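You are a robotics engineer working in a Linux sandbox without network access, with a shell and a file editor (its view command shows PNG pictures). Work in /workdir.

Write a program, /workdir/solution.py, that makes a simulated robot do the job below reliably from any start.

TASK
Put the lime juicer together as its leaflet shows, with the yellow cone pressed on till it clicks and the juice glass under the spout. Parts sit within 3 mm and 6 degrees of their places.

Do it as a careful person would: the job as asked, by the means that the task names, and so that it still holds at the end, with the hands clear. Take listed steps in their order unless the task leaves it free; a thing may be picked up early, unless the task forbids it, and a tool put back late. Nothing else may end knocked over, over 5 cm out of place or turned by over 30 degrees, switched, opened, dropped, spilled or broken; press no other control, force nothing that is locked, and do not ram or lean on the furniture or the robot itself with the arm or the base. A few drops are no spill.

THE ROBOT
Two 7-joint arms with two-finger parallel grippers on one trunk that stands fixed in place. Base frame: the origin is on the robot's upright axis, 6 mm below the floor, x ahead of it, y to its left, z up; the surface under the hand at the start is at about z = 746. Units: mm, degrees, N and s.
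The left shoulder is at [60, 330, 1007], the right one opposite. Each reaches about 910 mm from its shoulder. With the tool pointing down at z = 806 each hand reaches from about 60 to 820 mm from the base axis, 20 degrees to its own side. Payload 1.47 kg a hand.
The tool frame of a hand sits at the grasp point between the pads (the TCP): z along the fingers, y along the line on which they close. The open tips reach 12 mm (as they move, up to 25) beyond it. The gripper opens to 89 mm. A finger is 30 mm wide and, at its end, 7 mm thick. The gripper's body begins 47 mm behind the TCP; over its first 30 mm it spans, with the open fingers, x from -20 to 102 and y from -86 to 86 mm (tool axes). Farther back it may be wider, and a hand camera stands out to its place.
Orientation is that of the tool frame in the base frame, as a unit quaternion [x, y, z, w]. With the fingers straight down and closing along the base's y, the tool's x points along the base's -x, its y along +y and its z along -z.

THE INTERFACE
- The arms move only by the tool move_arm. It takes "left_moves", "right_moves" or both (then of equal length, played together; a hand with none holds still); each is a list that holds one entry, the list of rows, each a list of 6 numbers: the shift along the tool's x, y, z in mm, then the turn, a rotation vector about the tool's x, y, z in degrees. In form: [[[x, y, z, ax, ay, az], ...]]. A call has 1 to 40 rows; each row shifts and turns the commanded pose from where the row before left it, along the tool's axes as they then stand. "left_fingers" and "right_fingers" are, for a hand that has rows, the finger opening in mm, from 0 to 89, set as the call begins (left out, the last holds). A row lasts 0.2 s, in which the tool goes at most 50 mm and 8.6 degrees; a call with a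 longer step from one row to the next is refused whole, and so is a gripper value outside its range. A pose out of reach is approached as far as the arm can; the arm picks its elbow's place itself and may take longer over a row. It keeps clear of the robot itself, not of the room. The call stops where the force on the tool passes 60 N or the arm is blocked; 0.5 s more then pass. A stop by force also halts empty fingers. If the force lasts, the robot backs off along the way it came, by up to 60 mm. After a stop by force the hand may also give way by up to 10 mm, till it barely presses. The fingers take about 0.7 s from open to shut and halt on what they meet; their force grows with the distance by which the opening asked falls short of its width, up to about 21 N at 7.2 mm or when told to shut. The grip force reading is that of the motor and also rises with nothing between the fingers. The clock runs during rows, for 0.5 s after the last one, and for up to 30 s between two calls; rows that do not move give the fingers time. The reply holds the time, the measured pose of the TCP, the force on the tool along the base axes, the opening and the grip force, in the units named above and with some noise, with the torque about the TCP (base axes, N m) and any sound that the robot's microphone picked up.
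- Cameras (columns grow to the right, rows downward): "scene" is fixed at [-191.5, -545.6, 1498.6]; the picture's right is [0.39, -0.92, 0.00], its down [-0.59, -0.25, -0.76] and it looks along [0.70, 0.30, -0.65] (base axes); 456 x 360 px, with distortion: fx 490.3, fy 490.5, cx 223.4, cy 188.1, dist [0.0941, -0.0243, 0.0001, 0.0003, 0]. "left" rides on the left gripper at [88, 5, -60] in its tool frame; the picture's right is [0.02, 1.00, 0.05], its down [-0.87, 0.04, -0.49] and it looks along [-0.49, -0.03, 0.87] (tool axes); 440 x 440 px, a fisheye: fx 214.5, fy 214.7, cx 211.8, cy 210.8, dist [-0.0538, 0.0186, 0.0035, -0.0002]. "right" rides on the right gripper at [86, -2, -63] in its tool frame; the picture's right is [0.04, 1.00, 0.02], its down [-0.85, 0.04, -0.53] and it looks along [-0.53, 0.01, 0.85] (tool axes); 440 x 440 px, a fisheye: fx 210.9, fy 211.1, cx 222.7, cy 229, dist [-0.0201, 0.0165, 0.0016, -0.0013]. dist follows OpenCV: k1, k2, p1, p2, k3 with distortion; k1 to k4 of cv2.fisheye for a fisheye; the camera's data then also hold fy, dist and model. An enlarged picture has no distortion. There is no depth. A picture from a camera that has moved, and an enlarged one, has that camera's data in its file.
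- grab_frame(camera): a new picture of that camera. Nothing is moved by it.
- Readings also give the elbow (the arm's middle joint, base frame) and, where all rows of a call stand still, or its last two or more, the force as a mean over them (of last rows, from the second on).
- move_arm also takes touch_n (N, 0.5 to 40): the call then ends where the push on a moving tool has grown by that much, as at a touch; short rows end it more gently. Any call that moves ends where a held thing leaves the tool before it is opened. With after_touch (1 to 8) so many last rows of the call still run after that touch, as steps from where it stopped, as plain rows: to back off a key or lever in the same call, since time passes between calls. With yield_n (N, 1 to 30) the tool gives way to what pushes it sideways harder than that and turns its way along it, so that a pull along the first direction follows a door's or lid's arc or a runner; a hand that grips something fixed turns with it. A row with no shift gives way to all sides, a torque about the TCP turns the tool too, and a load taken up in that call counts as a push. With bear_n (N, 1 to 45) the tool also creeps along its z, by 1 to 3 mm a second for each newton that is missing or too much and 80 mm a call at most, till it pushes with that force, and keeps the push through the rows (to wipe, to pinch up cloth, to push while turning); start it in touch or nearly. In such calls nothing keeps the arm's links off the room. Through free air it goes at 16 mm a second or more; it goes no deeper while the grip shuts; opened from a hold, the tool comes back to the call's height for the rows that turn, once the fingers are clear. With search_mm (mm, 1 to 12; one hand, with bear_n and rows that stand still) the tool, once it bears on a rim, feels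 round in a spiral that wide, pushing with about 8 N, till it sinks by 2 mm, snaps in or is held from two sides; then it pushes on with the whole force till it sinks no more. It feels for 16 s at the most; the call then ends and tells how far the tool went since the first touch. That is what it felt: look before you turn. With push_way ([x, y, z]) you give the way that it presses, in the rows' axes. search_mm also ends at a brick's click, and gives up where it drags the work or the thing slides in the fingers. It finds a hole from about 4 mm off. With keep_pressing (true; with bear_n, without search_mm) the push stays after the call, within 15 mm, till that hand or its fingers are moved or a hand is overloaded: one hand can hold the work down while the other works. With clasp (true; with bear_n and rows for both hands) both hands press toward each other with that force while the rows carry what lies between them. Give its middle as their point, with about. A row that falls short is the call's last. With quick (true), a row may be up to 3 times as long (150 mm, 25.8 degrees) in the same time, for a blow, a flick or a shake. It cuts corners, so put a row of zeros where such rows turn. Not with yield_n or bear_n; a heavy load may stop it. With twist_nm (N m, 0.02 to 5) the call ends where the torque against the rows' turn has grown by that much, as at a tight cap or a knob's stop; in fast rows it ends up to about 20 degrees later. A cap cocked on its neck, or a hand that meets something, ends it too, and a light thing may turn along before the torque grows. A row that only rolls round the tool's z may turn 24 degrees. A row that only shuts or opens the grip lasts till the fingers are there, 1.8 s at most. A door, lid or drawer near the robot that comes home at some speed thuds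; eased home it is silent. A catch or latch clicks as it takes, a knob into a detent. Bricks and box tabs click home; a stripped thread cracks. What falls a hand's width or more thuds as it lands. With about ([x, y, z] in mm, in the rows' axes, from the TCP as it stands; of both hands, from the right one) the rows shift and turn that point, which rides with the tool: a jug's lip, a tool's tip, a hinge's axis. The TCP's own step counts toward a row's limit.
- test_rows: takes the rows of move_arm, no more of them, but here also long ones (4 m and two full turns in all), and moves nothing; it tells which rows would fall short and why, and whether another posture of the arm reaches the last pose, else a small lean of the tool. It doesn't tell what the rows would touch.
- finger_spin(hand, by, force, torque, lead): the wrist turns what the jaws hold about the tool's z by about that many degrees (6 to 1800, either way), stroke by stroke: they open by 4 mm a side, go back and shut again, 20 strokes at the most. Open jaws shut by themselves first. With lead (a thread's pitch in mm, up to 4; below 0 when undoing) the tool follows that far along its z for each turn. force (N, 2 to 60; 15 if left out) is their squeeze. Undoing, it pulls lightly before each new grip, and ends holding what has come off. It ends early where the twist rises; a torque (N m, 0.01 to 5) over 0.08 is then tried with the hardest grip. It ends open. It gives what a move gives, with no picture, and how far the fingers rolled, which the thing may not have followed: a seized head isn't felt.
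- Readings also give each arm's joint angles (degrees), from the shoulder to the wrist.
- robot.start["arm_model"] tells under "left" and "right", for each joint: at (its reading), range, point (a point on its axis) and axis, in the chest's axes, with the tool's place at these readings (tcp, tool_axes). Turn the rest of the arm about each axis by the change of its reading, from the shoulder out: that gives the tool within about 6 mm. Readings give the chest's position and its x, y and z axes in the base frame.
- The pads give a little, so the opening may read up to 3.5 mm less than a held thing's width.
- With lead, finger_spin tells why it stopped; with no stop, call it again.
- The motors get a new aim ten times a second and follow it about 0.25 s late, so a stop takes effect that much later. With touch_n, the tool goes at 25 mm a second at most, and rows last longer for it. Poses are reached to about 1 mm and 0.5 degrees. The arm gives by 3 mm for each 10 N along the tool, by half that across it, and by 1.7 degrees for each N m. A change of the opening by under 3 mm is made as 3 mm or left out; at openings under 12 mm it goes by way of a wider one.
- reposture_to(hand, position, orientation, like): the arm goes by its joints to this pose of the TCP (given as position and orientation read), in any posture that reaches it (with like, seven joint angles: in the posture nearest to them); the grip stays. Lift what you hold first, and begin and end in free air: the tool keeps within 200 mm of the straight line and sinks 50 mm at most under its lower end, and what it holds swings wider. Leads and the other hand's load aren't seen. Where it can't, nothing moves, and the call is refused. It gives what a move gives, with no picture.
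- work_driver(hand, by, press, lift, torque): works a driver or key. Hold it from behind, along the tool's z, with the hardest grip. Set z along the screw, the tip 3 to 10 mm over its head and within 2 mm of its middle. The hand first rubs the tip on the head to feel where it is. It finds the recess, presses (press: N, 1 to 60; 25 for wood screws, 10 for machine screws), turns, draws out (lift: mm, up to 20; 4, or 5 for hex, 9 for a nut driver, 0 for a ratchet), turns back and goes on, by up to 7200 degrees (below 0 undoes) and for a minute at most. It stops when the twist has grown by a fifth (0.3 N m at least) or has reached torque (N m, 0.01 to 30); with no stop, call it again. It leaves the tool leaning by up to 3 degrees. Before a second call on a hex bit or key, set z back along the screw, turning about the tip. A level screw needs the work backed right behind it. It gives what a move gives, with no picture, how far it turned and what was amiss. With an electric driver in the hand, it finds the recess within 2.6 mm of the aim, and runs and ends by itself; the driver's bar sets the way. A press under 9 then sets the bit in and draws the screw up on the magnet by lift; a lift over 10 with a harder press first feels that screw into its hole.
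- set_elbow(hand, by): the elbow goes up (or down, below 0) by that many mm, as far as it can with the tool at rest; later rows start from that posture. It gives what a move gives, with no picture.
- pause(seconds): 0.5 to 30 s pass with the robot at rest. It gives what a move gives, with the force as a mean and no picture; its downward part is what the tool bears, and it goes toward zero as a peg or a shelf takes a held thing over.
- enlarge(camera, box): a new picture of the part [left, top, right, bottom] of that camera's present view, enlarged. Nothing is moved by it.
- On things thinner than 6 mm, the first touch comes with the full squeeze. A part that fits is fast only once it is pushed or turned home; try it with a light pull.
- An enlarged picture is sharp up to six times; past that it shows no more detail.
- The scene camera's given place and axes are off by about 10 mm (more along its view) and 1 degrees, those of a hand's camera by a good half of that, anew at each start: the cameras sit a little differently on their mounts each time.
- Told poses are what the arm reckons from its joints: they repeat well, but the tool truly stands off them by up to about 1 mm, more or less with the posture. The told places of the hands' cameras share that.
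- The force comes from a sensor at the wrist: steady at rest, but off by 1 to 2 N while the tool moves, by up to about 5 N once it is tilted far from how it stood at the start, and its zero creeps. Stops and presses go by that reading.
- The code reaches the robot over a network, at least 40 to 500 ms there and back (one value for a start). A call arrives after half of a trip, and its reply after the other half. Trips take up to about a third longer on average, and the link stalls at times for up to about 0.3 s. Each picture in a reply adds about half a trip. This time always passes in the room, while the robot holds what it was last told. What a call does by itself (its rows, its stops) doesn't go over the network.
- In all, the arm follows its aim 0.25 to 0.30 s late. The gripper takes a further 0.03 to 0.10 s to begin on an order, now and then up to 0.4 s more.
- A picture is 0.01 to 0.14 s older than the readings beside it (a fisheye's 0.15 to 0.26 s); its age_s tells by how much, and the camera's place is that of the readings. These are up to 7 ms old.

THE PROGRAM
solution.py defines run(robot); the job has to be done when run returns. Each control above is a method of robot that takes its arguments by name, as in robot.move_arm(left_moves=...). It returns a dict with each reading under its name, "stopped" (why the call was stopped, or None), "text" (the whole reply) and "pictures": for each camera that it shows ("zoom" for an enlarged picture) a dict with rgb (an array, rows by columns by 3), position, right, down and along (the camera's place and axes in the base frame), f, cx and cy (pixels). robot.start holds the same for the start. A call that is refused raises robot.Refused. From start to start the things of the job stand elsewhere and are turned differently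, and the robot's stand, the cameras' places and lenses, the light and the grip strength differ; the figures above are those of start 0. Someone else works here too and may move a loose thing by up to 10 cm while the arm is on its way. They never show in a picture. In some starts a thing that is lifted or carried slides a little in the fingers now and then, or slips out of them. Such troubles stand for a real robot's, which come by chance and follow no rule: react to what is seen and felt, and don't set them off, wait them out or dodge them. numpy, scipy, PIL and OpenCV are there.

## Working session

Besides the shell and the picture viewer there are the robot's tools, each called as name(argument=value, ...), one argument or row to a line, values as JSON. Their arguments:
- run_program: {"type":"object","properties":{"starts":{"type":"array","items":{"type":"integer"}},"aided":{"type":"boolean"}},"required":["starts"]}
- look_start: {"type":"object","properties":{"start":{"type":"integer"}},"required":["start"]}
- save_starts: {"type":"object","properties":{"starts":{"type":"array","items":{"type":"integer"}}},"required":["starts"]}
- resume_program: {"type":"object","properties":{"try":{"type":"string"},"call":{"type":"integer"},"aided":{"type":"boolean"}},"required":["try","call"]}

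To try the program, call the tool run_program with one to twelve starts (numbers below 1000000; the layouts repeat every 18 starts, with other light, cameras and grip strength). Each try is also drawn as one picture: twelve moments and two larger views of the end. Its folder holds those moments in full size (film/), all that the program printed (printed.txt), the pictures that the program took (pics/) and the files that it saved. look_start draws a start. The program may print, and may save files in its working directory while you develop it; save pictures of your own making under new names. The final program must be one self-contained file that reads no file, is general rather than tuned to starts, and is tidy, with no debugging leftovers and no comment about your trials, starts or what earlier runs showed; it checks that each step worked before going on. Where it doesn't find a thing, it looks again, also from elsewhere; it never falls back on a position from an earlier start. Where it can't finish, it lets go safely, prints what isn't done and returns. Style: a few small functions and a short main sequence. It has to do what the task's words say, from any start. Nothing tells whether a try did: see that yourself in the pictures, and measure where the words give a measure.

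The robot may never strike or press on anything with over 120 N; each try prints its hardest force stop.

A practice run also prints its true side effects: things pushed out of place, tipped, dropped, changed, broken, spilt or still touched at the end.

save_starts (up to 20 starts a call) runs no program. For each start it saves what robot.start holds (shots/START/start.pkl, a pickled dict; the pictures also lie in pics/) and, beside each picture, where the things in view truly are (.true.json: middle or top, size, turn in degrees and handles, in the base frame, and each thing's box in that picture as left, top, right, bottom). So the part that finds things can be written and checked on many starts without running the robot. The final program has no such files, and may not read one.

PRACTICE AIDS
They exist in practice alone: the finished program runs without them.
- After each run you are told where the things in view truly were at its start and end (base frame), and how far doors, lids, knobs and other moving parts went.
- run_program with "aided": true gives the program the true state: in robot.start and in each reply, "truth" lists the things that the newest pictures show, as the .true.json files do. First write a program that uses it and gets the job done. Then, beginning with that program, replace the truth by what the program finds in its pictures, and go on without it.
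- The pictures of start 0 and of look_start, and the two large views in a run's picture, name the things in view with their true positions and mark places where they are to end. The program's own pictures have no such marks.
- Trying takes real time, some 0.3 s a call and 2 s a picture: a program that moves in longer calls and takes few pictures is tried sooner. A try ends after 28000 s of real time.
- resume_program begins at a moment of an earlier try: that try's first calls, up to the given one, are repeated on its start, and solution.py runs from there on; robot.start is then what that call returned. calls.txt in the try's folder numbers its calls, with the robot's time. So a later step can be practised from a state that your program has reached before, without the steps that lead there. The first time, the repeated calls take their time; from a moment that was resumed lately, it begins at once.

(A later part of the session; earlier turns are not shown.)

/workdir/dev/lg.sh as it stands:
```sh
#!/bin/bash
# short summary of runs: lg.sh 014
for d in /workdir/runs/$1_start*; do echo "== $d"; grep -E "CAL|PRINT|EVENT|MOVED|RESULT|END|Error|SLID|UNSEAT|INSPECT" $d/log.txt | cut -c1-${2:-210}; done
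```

run_program(
  starts=[3,5],
  aided=true,
)

```text
start 3: the program ran to its end; ended at 3 s after 3 calls; force stops 0; side effects: none; picture: runs/015_start3/film.png
truly, at the start (base frame, mm): juicer base middle [548.0, -352.0, 811.0], turned -138.0 degrees; drip cup middle [388.0, -354.0, 759.0], turned 24.0 degrees; drip grid middle [435.0, -611.0, 758.0], turned 37.0 degrees; juice glass middle [380.0, -519.0, 785.0], turned -123.0 degrees; drive spindle middle [550.0, -221.0, 774.0], turned -128.0 degrees; juice bowl middle [702.0, -313.0, 771.0], turned -82.0 degrees; pulp sieve middle [522.0, -504.0, 766.0], turned -81.0 degrees; large cone middle [339.0, -444.0, 776.0], turned -39.0 degrees; dust cover middle [627.0, -121.0, 786.0], turned -97.0 degrees; small cone middle [801.0, -209.0, 770.0], turned -164.0 degrees; pudding sample middle [235.0, -573.0, 761.0], turned -119.0 degrees
truly, at the end (base frame, mm): juicer base middle [548.0, -352.0, 811.0], turned -138.0 degrees; drip cup middle [388.0, -354.0, 759.0], turned 24.0 degrees; drip grid middle [435.0, -611.0, 758.0], turned 37.0 degrees; juice glass middle [380.0, -519.0, 785.0], turned -123.0 degrees; drive spindle middle [550.0, -221.0, 774.0], turned -128.0 degrees; juice bowl middle [702.0, -313.0, 771.0], turned -82.0 degrees; pulp sieve middle [522.0, -504.0, 766.0], turned -81.0 degrees; large cone middle [339.0, -444.0, 776.0], turned -39.0 degrees; dust cover middle [627.0, -121.0, 786.0], turned -97.0 degrees; small cone middle [801.0, -209.0, 770.0], turned -164.0 degrees; pudding sample middle [235.0, -573.0, 761.0], turned -119.0 degrees
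CRASH

start 5: the program ran to its end; ended at 2 s after 3 calls; force stops 0; side effects: none; picture: runs/015_start5/film.png
truly, at the start (base frame, mm): juicer base middle [535.0, 35.0, 802.0], turned -79.0 degrees; drip cup middle [427.0, -78.0, 749.0], turned 76.0 degrees; drip grid middle [686.0, -215.0, 748.0], turned -1.0 degrees; juice glass middle [555.0, -189.0, 776.0], turned 152.0 degrees; drive spindle middle [444.0, 159.0, 765.0], turned 96.0 degrees; juice bowl middle [617.0, 187.0, 761.0], turned 169.0 degrees; pulp sieve middle [651.0, -70.0, 756.0], turned 104.0 degrees; large cone middle [464.0, -160.0, 766.0], turned -27.0 degrees; dust cover middle [438.0, 271.0, 777.0], turned -143.0 degrees; small cone middle [610.0, 353.0, 761.0], turned 158.0 degrees; water beaker middle [541.0, -373.0, 762.0], turned -81.0 degrees; pudding sample middle [453.0, -393.0, 752.0], turned -39.0 degrees; cream pot middle [608.0, -307.0, 750.0], turned -96.0 degrees; draining board middle [544.0, 59.0, 736.0], turned -84.0 degrees
truly, at the end (base frame, mm): juicer base middle [535.0, 35.0, 802.0], turned -79.0 degrees; drip cup middle [427.0, -78.0, 749.0], turned 76.0 degrees; drip grid middle [686.0, -215.0, 748.0], turned -1.0 degrees; juice glass middle [555.0, -189.0, 776.0], turned 152.0 degrees; drive spindle middle [444.0, 159.0, 765.0], turned 96.0 degrees; juice bowl middle [617.0, 187.0, 761.0], turned 169.0 degrees; pulp sieve middle [651.0, -70.0, 756.0], turned 104.0 degrees; large cone middle [464.0, -160.0, 766.0], turned -27.0 degrees; dust cover middle [438.0, 271.0, 777.0], turned -143.0 degrees; small cone middle [610.0, 353.0, 761.0], turned 158.0 degrees; water beaker middle [541.0, -373.0, 762.0], turned -81.0 degrees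; pudding sample middle [453.0, -393.0, 752.0], turned -39.0 degrees; cream pot middle [608.0, -307.0, 750.0], turned -96.0 degrees; draining board middle [544.0, 59.0, 736.0], turned -84.0 degrees
CRASH
```

```bash
cd /workdir; dev/lg.sh 015
```

```text
== /workdir/runs/015_start3
[0 0s] PRINT CRASH
TypeError: _a_scores() takes 4 positional arguments but 5 were given
[3 0s] RESULT BAD 9 cup 129.9 grid 310.6/-5 spindle 192.9/10 glass 247.5 bowl 194.8/56 sieve 191.3 cone 319.4 cone 284.2 cover 308.7
[3 0s] END cpu 1 views 2 low elbow 9999
== /workdir/runs/015_start5
[0 0s] PRINT CRASH
TypeError: _a_scores() takes 4 positional arguments but 5 were given
[3 0s] RESULT BAD 9 cup 114.0 grid 317.1/78 spindle 205.0/-5 glass 227.7 bowl 177.4/-112 sieve 195.7 cone 345.7 cone 275.6 cover 311.3
[3 0s] END cpu 1 views 2 low elbow 9999
```

```bash
cd /workdir && cat build.sh && wc -l src/*.py dev/z_dev.py && cat src/a_vision.py
```

```text
#!/bin/bash
cd /workdir; if [ "$1" = final ]; then cat src/a_vision.py src/b_arm.py src/c_task.py > solution.py; else cat src/a_vision.py src/b_arm.py src/c_task.py dev/z_dev.py > solution.py; fi
cat src/a_vision.py src/b_arm.py src/c_task.py > dev/sol.py; python3 -m py_compile solution.py
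  453 src/a_vision.py
  184 src/b_arm.py
  468 src/c_task.py
   82 dev/z_dev.py
 1187 total
"""Puts the lime juicer together in the order of its leaflet.

Every part is known by its outline. The hand cameras find it by matching that outline to their
pictures: on the board, again in the fingers, and once more in its seat. Units: mm, degrees, N.
"""
from dataclasses import dataclass
from functools import cached_property
from itertools import product

import cv2
import numpy as np
from numpy.linalg import inv, norm
from scipy.spatial.transform import Rotation


class Trouble(Exception):
    """A step did not work."""


# ---------------------------------------------------------------- poses (4 x 4 matrices)

def pose(x=0, y=0, z=0, rx=0, ry=0, rz=0):
    T = np.eye(4)
    T[:3, :3] = cv2.Rodrigues(np.radians([rx, ry, rz]))[0]
    T[:3, 3] = x, y, z
    return T


def six(T):
    """The shift and rotation vector of a pose."""
    return np.r_[T[:3, 3], Rotation.from_matrix(T[:3, :3]).as_rotvec(degrees=True)]


def apply(T, points):
    return points @ T[..., :3, :3].swapaxes(-1, -2) + T[..., None, :3, 3]


def wrap(angle, period=360):
    return (angle + period / 2) % period - period / 2


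def heading(T):
    return np.degrees(np.arctan2(T[1, 0], T[0, 0]))


def tilt(T):
    return np.degrees(np.arccos(np.clip(T[2, 2], -1, 1)))


def span(reach, step):
    return np.arange(-(reach // step), reach // step + 1) * step


def shifted(T, xs, ys):
    """Copies of a pose on a level grid round it."""
    copies = np.tile(T, (len(xs) * len(ys), 1, 1))
    copies[:, :2, 3] += list(product(xs, ys))
    return copies


# ---------------------------------------------------------------- the parts

def ring(r, z, x=0, n=0):
    """Edge points of a level circle: rows of place and direction."""
    a = np.linspace(0, 2 * np.pi, n or int(16 + r), endpoint=False)
    return np.c_[x + r * np.cos(a), r * np.sin(a), 0 * a + z, -np.sin(a), np.cos(a), 0 * a]


def line(a, b, n):
    way = np.subtract(b, a)
    return np.c_[a + (np.arange(n)[:, None] + .5) / n * way, np.tile(way / norm(way), (n, 1))]


def rectangle(x, y, z, n):
    corners = [(x, y, z), (-x, y, z), (-x, -y, z), (x, -y, z)]
    return [line(corners[k - 1], corners[k], n) for k in range(4)]


def sight_lines(points, eye, length, start=1.5):
    way = (eye - points) / norm(eye - points, axis=1)[:, None]
    return points[:, None] + np.arange(start, length, 2)[:, None] * way[:, None]


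@dataclass(eq=False)
class Part:
    """A part in its own axes: z up from the middle of its foot, x toward the drip tray."""
    name: str
    section: list             # outline (radius, z) of its round body
    rings: list               # circular edges (radius, z) that show in pictures
    patches: list             # circles (radius, z) that lie within its colour
    hue: float = None         # None: white, metal or clear
    marks: tuple = ()         # edges that show how it is turned
    period: float = 0         # turn after which it fits again; 0: it fits any way round
    clear: bool = False
    annex: tuple = (0, 0, 0)  # what stands out of its round body: up to x, half width, height
    width: float = 0          # grip: the opening,
    tips: float = 0           # the height of the finger tips,
    aside: float = 0          # and the distance from its axis
    seat: tuple = (0, 0)      # its place (x, z) in the juicer
    entry: float = 0          # how far over its seat it meets the parts below
    drop: float = 0           # how far over its seat the finger tips come to rest
    size = 1.0                # common scale of the whole set, measured at the start

    @property
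    def radius(self):
        return max(r for r, _ in self.section) * self.size

    @property
    def height(self):
        return max(z for _, z in self.section) * self.size

    @cached_property
    def raster(self):
        outline = np.int32(np.multiply(self.section, 5) + (0, 5))
        return cv2.erode(cv2.fillPoly(np.zeros((640, 400), np.uint8), [outline], 1), np.ones((3, 5), np.uint8))

    def holds(self, points):
        """Which of these points (own axes) lie in its opaque body."""
        p = points * (5 / self.size)
        row = np.clip(p[..., 2] + 5, 0, 639).astype(int)
        column = np.minimum(np.hypot(p[..., 0], p[..., 1]), 399).astype(int)
        return (self.raster[row, column] > 0) & (not self.clear)

    def skin(self, step):
        """Points all over its surface, a step apart."""
        circles = np.vstack([np.linspace(a, b, int(norm(np.subtract(a, b)) / step) + 1, endpoint=False)
                             for a, b in zip(self.section, np.roll(self.section, -1, 0))])
        reach, half, height = self.annex
        annex = product(np.arange(reach, 50, -step), span(half, step), [height])
        return np.vstack([*[ring(r, z, n=int(6.3 * r / step) + 4)[:, :3] for r, z in circles], *annex]) * self.size

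    def marks_from(self, eye):
        return list(self.marks)

    def edges(self, eye, body=True, marks=True):
        """The edge points that show from a place, the flanks of its walls among them."""
        rows = [np.zeros((0, 6))] + marks * self.marks_from(eye) + body * [ring(*circle) for circle in self.rings]
        x, y, z = eye / self.size
        for (r0, z0), (r1, z1) in zip(self.section, self.section[1:]):
            if body and z1 - z0 > 7.5:
                cosine = (r0 + (z - z0) * (r1 - r0) / (z1 - z0)) / max(np.hypot(x, y), 1e-6)
                for side in (1, -1) if abs(cosine) < .95 else ():
                    a = np.arctan2(y, x) + side * np.arccos(cosine)
                    c, s = np.cos(a), np.sin(a)
                    rows.append(line((r0 * c, r0 * s, z0), (r1 * c, r1 * s, z1), int(2 + (z1 - z0) / 4)))
        rows = np.vstack(rows) * self.size
        return rows[~self.holds(sight_lines(rows[:, :3], eye, 130)).any(1)]

    def paint(self, eye):
        """Points that show its colour, and points beside it that don't."""
        on = np.vstack([ring(*circle, n=16)[:, :3] for circle in self.patches])
        off = np.vstack([ring(r + 10, z, n=16)[:, :3] for r, z in [*self.patches, (self.radius - 3, 0)]])
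        return on * self.size, off[~self.holds(sight_lines(off, eye, 100, -100)).any(1)]


class Board(Part):
    def paint(self, eye):
        """The pale table round the dark board, and the board's own border."""
        return [np.vstack([side for d in inset for side in rectangle(158 - d, 311 - d, 0, 6)])[:, :3] * self.size
                for inset in ((-10, -25), (8, 20))]


class Spindle(Part):
    def marks_from(self, eye):
        """The borders of those faces of its square foot that are turned to the eye."""
        turns = [pose(rz=a)[:3, :3] for a in (0, 90, 180, 270)]
        return [mark @ np.kron(np.eye(2), R.T) for R in turns if eye @ R[:, 0] > 12 for mark in self.marks]


TRAY = 96.45                  # from the juicer's axis to the middle of its drip tray
DECK = 113.25                 # the height of the base's top face
BOARD = Board('draining board', [(0, 0)], [], [], marks=rectangle(158, 311, 0, 25), period=180, clear=True)
BASE = Part('juicer base', [(0, 0), (57.25, 0), (57.25, 120.3), (52.3, 120.3), (52.3, DECK), (0, DECK)],
            [(57.25, 120.3), (52.3, 120.3), (57.4, 89.3), (57.4, 83.4)], [(54, 115)], period=360, annex=(135, 39.3, 12.9),
            marks=[ring(30.5, 12.9, TRAY), line((134.8, -25, 12.9), (134.8, 25, 12.9), 16),
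                   *[line((62, y, 12.9), (118, y, 12.9), 16) for y in (39.3, -39.3)],
                   *rectangle(4.55, 4.55, DECK, 4)])
CUP = Part('drip cup', [(0, 0), (29.25, 0), (29.25, 15.6), (26.2, 15.6), (26.2, 4), (0, 4)],
           [(29.33, 15.6), (26.3, 15.6)], [(25, 12)], hue=86,
           width=58, tips=9, seat=(TRAY, 5.9), entry=7, drop=2.5)
GRID = Part('drip grid', [(0, 0), (25.2, 0), (25.2, 13.8), (0, 13.8)], [(25.3, 13.8), (25.3, 0)], [(22.5, 14)], period=180,
            marks=[line((4.94 * k + d, -half, 13.8), (4.94 * k + d, half, 13.8), 5) for d in (.8, -.8)
                   for k, half in zip(range(-3, 4), (14, 18, 20, 20, 20, 18, 14))],
            width=50.4, tips=8.5, seat=(TRAY, 9.9), entry=12, drop=5)
GLASS = Part('juice glass', [(0, 0), (20.1, 0), (25.6, 68.9), (23, 68.9), (18.6, 8.6), (0, 8.6)],
             [(25.6, 68.9), (23.15, 68.9), (20.1, 0), (18.8, 8.4)], [(17, 10)], clear=True,
             width=50, tips=45, seat=(TRAY, 23.7))
SPINDLE = Spindle('drive spindle', [(0, 0), (3.9, 0), (3.9, 7), (3.9, 13.3), (7, 13.3), (7.9, 14.3), (7.9, 45.3), (7, 46.4),
                                    (4.4, 46.4), (4.4, 58), (3, 60.3), (0, 60.3)],
                  [(7.85, 14), (6.95, 46.4), (3, 60.3)], [(4, 25), (4, 42), (2, 55)], hue=0, period=90,
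                  marks=[line((3.95, -3.5, 1), (3.95, 3.5, 1), 12), *[line((3.95, y, 2), (3.95, y, 8), 4) for y in (3.95, -3.95)]],
                  width=15.8, tips=24, seat=(0, 99.9), entry=13.5)
BOWL = Part('juice bowl', [(8.8, 0), (51, 0), (51, 7.4), (61, 16.5), (61, 39.5), (57.6, 39.5), (57.6, 19), (48, 9.8),
                           (48, 3), (13.6, 3), (13.6, 19.8), (8.8, 19.8)],
            [(61.1, 39.5), (57.8, 39.5), (61, 16.5), (48.2, 9.8), (13.4, 19.8), (8.85, 19.8)], [(57, 33)],
            period=360, annex=(92, 9.3, 9.5),
            marks=[line((92, -8, 2.3), (92, 8, 2.3), 8),
                   *[line((64, y, 9.5), (89, y, 9.5), 12) for y in (9.3, 7.4, -7.4, -9.3)]],
            width=26.6, tips=6, seat=(0, 113.3), entry=47)
SIEVE = Part('pulp sieve', [(10.3, 0), (56.5, 0), (56.5, 14.8), (61, 14.8), (61, 29.8), (57.7, 29.8), (57.7, 18),
                            (53.5, 18), (53.5, 4), (10.3, 4)],
             [(61.05, 29.8), (57.8, 29.8), (61, 14.6), (10.2, 3.7)], [(56, 25)], hue=86,
             width=4.9, tips=20, aside=58.35, seat=(0, 138.2), entry=22)
SMALL_CONE = Part('yellow cone', [(0, 0), (28.6, 0), (28.6, 3.2), (20, 3.2), (20, 16), (16, 27), (10, 35), (4, 38.5), (0, 38.5)],
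                  [(28.6, 3.2), (28.6, 0), (20, 3.2)], [(24, 3), (10, 27)], hue=45,
                  width=39.8, tips=6, seat=(0, 146.1), entry=15, drop=4)
LARGE_CONE = Part('orange cone', [(0, 0), (28.6, 0), (28.3, 14), (24, 30), (17, 41), (6, 49.4), (0, 49.4)],
                  [(28.6, 0)], [(24, 6), (14, 35)], hue=22,
                  width=56.5, tips=4, seat=(0, 149.3), entry=36)
COVER = Part('dust cover', [(0, 0), (65.2, 0), (65.2, 8), (62, 25), (39, 55.6), (9.1, 55.6), (11.5, 69.5), (10, 71.2), (0, 71.2)],
             [(65.2, 0), (65.2, 8), (39.1, 55.6), (11.5, 69.5), (10, 71.2)], [(7, 68)], hue=86, clear=True,
             width=23, tips=58, seat=(0, 159.9), entry=39)


# ---------------------------------------------------------------- seeing

class View:
    """One picture of a hand's camera. Its mount is the correction of the camera's told place."""

    def __init__(self, picture, mount, white, blur=1, blockers=()):
        self.picture, self.mount, self.blockers, self.tones = picture, mount, blockers, {}
        self.told = np.eye(4)
        self.told[:3] = np.transpose([picture[key] for key in ('right', 'down', 'along', 'position')])
        rgb = np.float32(picture['rgb'] / 255 / white)
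        self.hsv = cv2.cvtColor(cv2.GaussianBlur(rgb, (0, 0), 1), cv2.COLOR_RGB2HSV)
        smooth = cv2.GaussianBlur(np.sqrt(rgb), (0, 0), .8)
        gx, gy = cv2.Sobel(smooth, -1, 1, 0) / 8, cv2.Sobel(smooth, -1, 0, 1) / 8
        self.slope = np.dstack([(gx * gx - gy * gy).sum(2), 2 * (gx * gy).sum(2)])
        power = cv2.GaussianBlur((gx * gx + gy * gy).sum(2), (0, 0), blur)
        self.grain = cv2.GaussianBlur(self.slope, (0, 0), blur) / (power + 3 * np.median(power) + 2e-5)[..., None]

    @property
    def camera(self):
        return self.told @ self.mount

    def eye(self, T):
        return (inv(T) @ self.camera)[:3, 3]

    def pixels(self, T, points):
        return project(self.picture, apply(inv(self.camera) @ T, points))

    def outline(self, T, edges):
        """The pixels of edge points, and the directions across the edges there."""
        at = self.pixels(T, edges[:, :3])
        way = self.pixels(T, edges[:, :3] + edges[:, 3:] / 4) - at
        return at, way[..., ::-1] * (-1, 1) / (norm(way, axis=-1)[..., None] + 1e-9)

    def edges(self, part, T, **which):
        """The part's edge points that lie in the picture with nothing in front of them."""
        edges = part.edges(self.eye(T), **which)
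        at = self.pixels(T, edges[:, :3])
        shown = ((at > 3) & (at < np.subtract(self.hsv.shape[1::-1], 4))).all(1)
        rays = sight_lines(edges[:, :3], self.eye(T), norm(self.eye(T))) if self.blockers else None
        for blocker, at in self.blockers:
            if blocker is not part:
                shown &= ~blocker.holds(apply(inv(at) @ T, rays)).any(1)
        return edges[shown]

    def tone(self, hue):
        """How well each pixel fits a hue; without one, how pale it is."""
        if hue not in self.tones:
            h, s, v = cv2.split(self.hsv)
            if hue is None:
                self.tones[hue] = 1.5 * np.log(v * (1 - s) + .05)
            else:
                slack = 20 if hue > 60 else 11
                self.tones[hue] = np.clip(2 - abs(wrap(h - hue)) / slack, 0, 1) * np.clip((s - .2) * 5, 0, 1)
        return self.tones[hue]


def project(picture, points):
    """The pixels of points given in the camera's axes."""
    x, y, z = points[..., 0], points[..., 1], points[..., 2]
    if picture.get('model') == 'fisheye':
        r = np.sqrt(x * x + y * y) + 1e-9
        angle = np.minimum(np.arctan2(r, z), 1.6)
        gain = angle * np.polyval([*picture['dist'][::-1], 1], angle * angle) / r
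    else:
        gain = 1 / np.maximum(z, 1)
    return np.stack([picture['f'] * gain * x + picture['cx'],
                     picture.get('fy', picture['f']) * gain * y + picture['cy']], -1)


def white_of(picture):
    """A camera's colour cast, from the brighter half of a wide view."""
    pixels = picture['rgb'][60:-60, 60:-60].reshape(-1, 3) + 1.
    pixels = pixels[pixels.sum(1) >= np.median(pixels.sum(1))]
    return np.median(pixels / pixels.mean(1)[:, None], 0)


def sample(image, at):
    return cv2.remap(image, np.float32(at), None, cv2.INTER_LINEAR, borderMode=cv2.BORDER_REPLICATE)


def across(image, at, normal):
    """How strongly an edge with this normal shows at these pixels."""
    value, nx, ny = sample(image, at), normal[..., 0], normal[..., 1]
    return value[..., 0] * (nx * nx - ny * ny) + value[..., 1] * 2 * nx * ny


def scores(view, part, poses, marks=True):
    """How well edges and colour agree with each of some neighbouring poses: 1 at best, 0 by chance."""
    middle = poses[len(poses) // 2]
    edges = view.edges(part, middle, marks=marks)
    if len(edges) < 8:
        return np.zeros(len(poses))
    shape = across(view.grain, *view.outline(poses, edges)).mean(1)
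    tone = view.tone(part.hue)
    on, off = (sample(tone, view.pixels(poses, points)).mean(1) for points in part.paint(view.eye(middle)))
    share = .15 if part.hue is None else .4
    return (1 - share) * shape + share * np.clip(on - off, -1, 1)


def turned(views, part, T):
    """The pose turned about its axis to where the part's marks show best."""
    def worth(at):
        shown = [(view, view.edges(part, at, body=False)) for view in views]
        return sum(across(view.grain, *view.outline(at[None], marks)).sum() / (len(marks) + 10)
                   for view, marks in shown if len(marks))

    return max((T @ pose(rz=a) for a in span(part.period / 2, 1.5)), key=worth)


def nearest_edges(view, T, edges, reach):
    """For each edge point the edge in the picture within about reach pixels: place, normal and weight."""
    at, normal = view.outline(T, edges)
    steps = span(2 * reach + 1, 1)
    power = across(view.slope, at[:, None] + steps[:, None] * normal[:, None], normal[:, None])
    g = np.sqrt(np.maximum(power, 0))
    peaks = (g[:, 1:-1] >= g[:, :-2]) & (g[:, 1:-1] > g[:, 2:])
    worth = peaks * g[:, 1:-1] * np.exp(-.5 * (steps[1:-1] / reach) ** 2)
    k, strength = worth.argmax(1) + 1, worth.max(1)
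    a, b, c = (g[np.arange(len(k)), k + d] for d in (-1, 0, 1))
    offset = steps[k] + np.clip(.5 * (a - c) / (a - 2 * b + c - 1e-9), -.5, .5)
    return at + offset[:, None] * normal, normal, np.minimum(strength / .02, 1) * (strength > .004)


def fit(views, part, T, slack, pivot=None, first=None, reaches=(5, 3, 2, 1.3)):
    """Draws the part's edges onto those in the views; gives its pose, a size factor and a change of mount.

    slack holds the errors to be expected: six of the pose (in the pivot's axes, else its own), then
    optionally one of the size and six of the camera's mount. first holds where each view alone shows it.
    """
    slack = np.pad(np.array(slack, float), (0, 13 - len(slack)))
    free = np.diag(slack)[:, slack > 0]
    pivot = T if pivot is None else pivot

    def unpack(x):
        d = free @ x
        grown = pose(*d[6] * (inv(pivot) @ T)[:3, 3])
        return pivot @ pose(*d[:6]) @ grown @ inv(pivot) @ T, 1 + d[6], pose(*d[7:])

    def as_seen(x):
        at, size, mount = unpack(x)
        return [view.camera @ inv(view.camera @ mount) @ at @ np.diag([size] * 3 + [1]) for view in views]

    def misfit(x):
        return np.concatenate([((view.pixels(at, e[:, :3]) - aim) * normal).sum(1)
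                               for view, at, e, (aim, normal, _) in zip(views, as_seen(x), edges, found)])

    x = np.zeros(free.shape[1])
    for reach in reaches:
        poses = first or as_seen(x)
        edges = [view.edges(part, at) for view, at in zip(views, poses)]
        if min(map(len, edges)) < 8:
            break
        found = [nearest_edges(view, at, e, reach) for view, at, e in zip(views, poses, edges)]
        strength = np.concatenate([weight for _, _, weight in found])
        J = np.transpose([misfit(x + step) for step in np.eye(len(x)) / 100] - misfit(x)) * 100
        for width in (99 if first else reach, reach, reach / 2, reach / 2):
            r = misfit(x)
            w = strength / (1 + (r / width) ** 2) / reach
            x = x - np.linalg.solve((J.T * w) @ J + np.eye(len(x)), J.T @ (w * r) + x)
        first = None
    return unpack(x)


def spot(view, part, guess, reach=8, depth=0, lean=0):
    """The part's pose near a guess, and its score. It may be off by reach, by depth in height, and lean."""
    ray = (view.camera - guess)[:3, 3]
    poses = np.concatenate([pose(*ray * dz / ray[2]) @ shifted(guess, span(reach, 1.5), span(reach, 1.5))
                            for dz in span(depth, 4)])
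    T = poses[scores(view, part, poses, marks=part is BASE).argmax()]
    T = fit([view], part, T, (2, 2, .3 + depth / 3, lean, lean, 3 if part.period > 90 else 0, .02))[0]
    return T, scores(view, part, T[None])[0]


def find_board(views, level):
    """The draining board: a dark oblong on a paler table."""
    pale, dark = BOARD.paint(None)
    tones = [view.tone(None) for view in views]
    best = []
    for turn in span(90, 4):
        poses = shifted(pose(550, 0, level, rz=turn), span(300, 15), span(600, 15))
        worth = sum(np.clip(sample(tone, view.pixels(poses, pale)) - sample(tone, view.pixels(poses, dark)),
                            -.5, .5).mean(1) for view, tone in zip(views, tones))
        best.append((worth.max(), poses[worth.argmax()]))
    T = max(best, key=lambda entry: entry[0])[1]
    return fit(views, BOARD, T, (15, 15, 5, 0, 0, 4, .01), reaches=(8, 5, 3, 2))[:2]


def agreed(views, part, poses, marks=True):
    """Scores over several views, of which one may be blocked."""
    each = np.sort([scores(view, part, poses, marks) for view in views], 0)
    return each[len(views) > 2:].mean(0)


def stances(part):
    """The ways in which a part that fell may lean or lie."""
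    step, most = (12, 50) if part.radius > 50 else (18, 130)
    return [pose(rx=lean * np.cos(a), ry=lean * np.sin(a)) for lean in [*range(0, most, step), 180]
            for a in np.linspace(0, 2 * np.pi, int(360 / step * np.sin(np.radians(lean))) + 1, endpoint=False)]


def search(views, part, relief, middle, reach, fallen=False):
    """The likeliest pose of a part that rests within a reach (x, y) of a place, and its score."""
    skin, found = part.skin(6) * (1 - 2.5 / part.radius, 1 - 2.5 / part.radius, 1), []
    for stance, x, y in product(stances(part) if fallen else [pose()], span(reach[0], 65), span(reach[1], 65)):
        tile = relief.dropped(middle @ shifted(pose(x, y) @ stance, span(32, 2.9), span(32, 2.9)), skin)
        worth = agreed(views, part, tile, marks=False) - .3 * (tile[:, 2, 3] > relief.board[2, 3] + 2) * (not fallen)
        found.append((worth.max(), tile[worth.argmax()]))
    found.sort(key=lambda entry: -entry[0])
    best = [fit(views, part, T, (3, 3, 4, 8, 8) if fallen else (3, 3))[0] for _, T in found[:16 if fallen else 2]]
    best = [turned(views, part, T) if part.period > 90 else T for T in best]
    return max(((T, agreed(views, part, T[None])[0]) for T in best), key=lambda entry: entry[1])


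class Relief:
    """A map of how high things stand on and round the board, in cells of 2 mm."""

    def __init__(self, board, things):
        self.board = board
        x, y = np.mgrid[-400:400:2, -560:560:2]
        leaflets = (x - 195) / .3
        self.maps = {0: np.float32(np.maximum(-10 * ((abs(x) > 160) | (abs(y) > 313)), leaflets))}
        for part, T in things.items():
            points = apply(T, part.skin(1.4))
            np.maximum.at(self.maps[0], self.cells(points), points[:, 2] - board[2, 3])

    def cells(self, points):
        at = (apply(inv(self.board), points)[..., :2] / 2 + (200.5, 280.5)).astype(int)
        return np.clip(at[..., 0], 0, 399), np.clip(at[..., 1], 0, 559)

    def gaps(self, points, margin=0):
        """How high points are over whatever stands within a margin round them."""
        if margin not in self.maps:
            self.maps[margin] = cv2.dilate(self.maps[0], cv2.getStructuringElement(cv2.MORPH_ELLIPSE, (margin + 1,) * 2))
        return points[..., 2] - self.board[2, 3] - self.maps[margin][self.cells(points)]

    def dropped(self, poses, skin):
        """The poses at the heights at which a body comes to rest."""
        poses[:, 2, 3] -= self.gaps(apply(poses, skin)).min(1)
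        return poses
```

```bash
cd /workdir && cat src/b_arm.py
```

```text
# ---------------------------------------------------------------- the arms

DOWN = pose(rx=180)           # fingers down, camera toward +x
STILL = [0.0] * 6
FULL_STRETCH = 640            # from shoulder to wrist


def tip_length(opening):
    """How far the finger tips reach beyond the TCP; they swing on links 55 mm long."""
    return np.sqrt(55 ** 2 - (opening / 2 - 9) ** 2) - 29.7


def raised(T, by):
    return pose(z=by) @ T


def at_least(T, height):
    return raised(T, max(0, height - T[2, 3]))


def backed(tool, by):
    """The tool pose drawn upward along the faces of its fingers."""
    up = (0, 0, 1) - tool[2, 1] * tool[:3, 1]
    return pose(*by * up / norm(up)) @ tool


@dataclass
class Gripper:
    """The gripper's shape at one opening, in the tool's axes."""
    opening: float

    def holds(self, points):
        x, out = abs(points[..., 0]), abs(points[..., 1]) - self.opening / 2
        back = tip_length(self.opening) - points[..., 2]
        fingers = (x < 17) & (back > -1.5) & (out > -.8) & (out < np.where(back < 38, 15, 50))
        return fingers | (x < 28) & (points[..., 2] < -45)

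    def skin(self):
        half, tip = self.opening / 2, tip_length(self.opening)
        corners = [(15, half, tip), (15, half + 7, tip), (8, half + 14, tip - 9), (15, half + 20, tip - 42),
                   (8, half + 50, -55), (22, 50, -50), (25, 0, -50), (30, 30, -100), (38, 30, -150), (45, 40, -280)]
        edge = np.vstack([np.linspace(a, b, 4, endpoint=False) for a, b in zip(corners, corners[1:])])
        camera = [(x, y, z) for x, z in ((78, -68), (87, -63), (95, -58), (110, -82)) for y in span(16, 8)]
        return np.vstack([*[edge * (x, y, 1) for x, y in product(span(1, .5), (1, -1))], camera])


class Arm:
    def __init__(self, robot, side):
        self.robot, self.side, self.reply = robot, side, robot.start
        self.sign = 1 if side == 'left' else -1
        self.shoulder = np.add(robot.start['chest position'], robot.start['arm_model'][side]['point'][0])
        self.offset = np.zeros(3)  # makes its reckoning agree with the other arm's
        self.aim = self.tool       # the commanded pose, from which rows count
        self.lens = robot.start['pictures'][side]
        self.mount, self.white = np.eye(4), white_of(self.lens)
        self.first_view = View(self.lens, self.mount, self.white)
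        self.bracket = inv(self.tool) @ self.first_view.told
        self.clicked = False

    def read(self, name):
        return np.array(self.reply[f'{self.side}_{name}'])

    @property
    def tool(self):
        return pose(*self.read('position') + self.offset, *Rotation.from_quat(self.read('orientation')).as_rotvec(degrees=True))

    def bearing(self, T):
        x, y, _ = T[:3, 3] - self.shoulder
        return np.degrees(np.arctan2(y, x))

    def twist(self, T):
        """How far the wrist is turned from its middle with the tool at this pose."""
        return wrap(heading(T) - self.bearing(T))

    def stretch(self, T):
        """The distance from shoulder to wrist with the tool at this pose."""
        x, y, z = (self.shoulder - T[:3, 3]) @ T[:3, :3]
        return np.hypot(np.hypot(x, y) - 76, z + 247)

    def strain(self, T):
        """How awkward a pose is: 0 for an easy one, 100 and more for one out of reach."""
        stretch, lean = self.stretch(T), 180 - tilt(T)
        return (100 * (stretch > FULL_STRETCH or lean > 60) + (max(0, stretch - 595) / 18) ** 2
                + (max(0, 280 - stretch) / 25) ** 2 + (self.twist(T) / 150) ** 10 + (lean / 14) ** 2)

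    def drawn_in(self, T, stretch=FULL_STRETCH + 3):
        """The pose, drawn back toward the shoulder as far as the arm's length asks."""
        toward = (self.shoulder - T[:3, 3])[:2]
        for _ in range(int(norm(toward))):
            if self.stretch(T) <= stretch:
                break
            T = pose(*toward / norm(toward)) @ T
        return T

    def way(self, stops, step):
        """Poses from here through these stops; the wrist turns the way that keeps it off its end stop."""
        poses = [self.aim]
        wrist = self.sign * self.read('joint angles')[6]
        twist = wrist + wrap(self.twist(self.aim) - wrist)
        for stop in stops:
            start, goal = poses[-1], self.twist(stop)
            if abs(goal) > 165 and goal * twist < 0:
                goal += 360 * np.sign(twist)
            spin, twist = goal + self.bearing(stop) - twist - self.bearing(start), goal
            shift = (stop - start)[:3, 3]
            rest = six(inv(start) @ pose(rz=-spin) @ stop)[3:]
            n = int(max(norm(shift) / step, (abs(spin) + norm(rest)) / 8)) + 1
            poses += [pose(*start[:3, 3] + shift * t, rz=spin * t) @ pose(0, 0, 0, *six(start)[3:]) @ pose(0, 0, 0, *rest * t)
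                      for t in np.arange(1, n + 1) / n]
        return np.array([self.aim, *map(self.drawn_in, poses[1:])])

    def rows(self, stops, step):
        poses = self.way(stops, step)
        return [six(inv(a) @ b).tolist() for a, b in zip(poses, poses[1:])]

    def note(self, reply, aim):
        """Takes in the reply to a move; tells whether the move ran to its end."""
        self.reply = reply
        self.clicked |= any(sound in str(reply.get('heard')) for sound in ('snap', 'click'))
        give = 2.5 + .4 * norm(self.read('contact_force'))
        self.aim = self.tool if reply['stopped'] or norm(six(inv(aim) @ self.tool)) > give else aim
        return not reply['stopped']

    def play(self, rows, opening=None, **options):
        """Plays rows; tells whether they all ran."""
        if opening is not None:
            options[f'{self.side}_fingers'] = float(min(opening, 89))
        for k in range(0, len(rows), 40):
            aim = self.aim
            for row in rows[k:k + 40]:
                aim = aim @ pose(*row)
            if not self.note(self.robot.move_arm(**{f'{self.side}_moves': [rows[k:k + 40]]}, **options), aim):
                return False
        return True

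    def go(self, *stops, step=36, opening=None):
        if not self.play(self.rows(stops, step) + [STILL], opening):
            raise Trouble(self.reply['stopped'])
        if norm((self.tool - self.drawn_in(stops[-1]))[:3, 3]) > 25:
            raise Trouble(f'the {self.side} hand fell short of its aim')

    def swing(self, T):
        """Goes to about this pose by the joints, and ends with the elbow on top, clear of the room."""
        T = self.drawn_in(T, 610)
        twist = np.clip(self.twist(T), -155, 155)
        T = pose(*T[:3, 3], rz=twist - self.twist(T)) @ pose(*-T[:3, 3]) @ T
        reply = self.robot.reposture_to(
            hand=self.side, position=(T[:3, 3] - self.offset).tolist(),
            orientation=Rotation.from_matrix(T[:3, :3]).as_quat().tolist(),
            like=[float(-self.sign * self.bearing(T @ pose(z=-247))), 0, 0, 90, 0, 90, float(self.sign * twist)])
        if not self.note(reply, T):
            raise Trouble(reply['stopped'])

    def feel_to(self, T):
        """Goes slowly toward a pose; tells whether it touched something on the way."""
        return not self.play(self.rows([T], 2.5), touch_n=4)

    def fingers(self, opening):
        self.play([STILL] * 3, opening)

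    def grips(self):
        """Whether the shut fingers have something between them."""
        return self.read('opening') > 1.5

    def rise(self, height):
        if self.tool[2, 3] < height - 5:
            self.go(at_least(self.tool, height), step=30)

    def look(self, at=None, radius=0, blockers=()):
        """A new view: the whole one, or one enlarged to a ball round a point."""
        picture, blur = None, 1
        if at is not None:
            centre = apply(inv(self.tool @ self.bracket @ self.mount), at[None])[0]
            middle = project(self.lens, centre)
            half = np.clip(self.lens['f'] * np.arctan(radius / norm(centre)), 37, 150)
            if norm(middle - (self.lens['cx'], self.lens['cy'])) + half < 230:
                box = np.clip([middle - half, middle + half], 0, self.lens['rgb'].shape[1::-1])
                picture = self.robot.enlarge(camera=self.side, box=[int(v) for v in box.flat])['pictures']['zoom']
                blur = max(1.5, .5 * picture['f'] / norm(centre))
        picture = picture or self.robot.grab_frame(camera=self.side)['pictures'][self.side]
        return View({**picture, 'position': picture['position'] + self.offset}, self.mount, self.white, blur,
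                    [*blockers, (Gripper(self.read('opening')), self.tool)])
```

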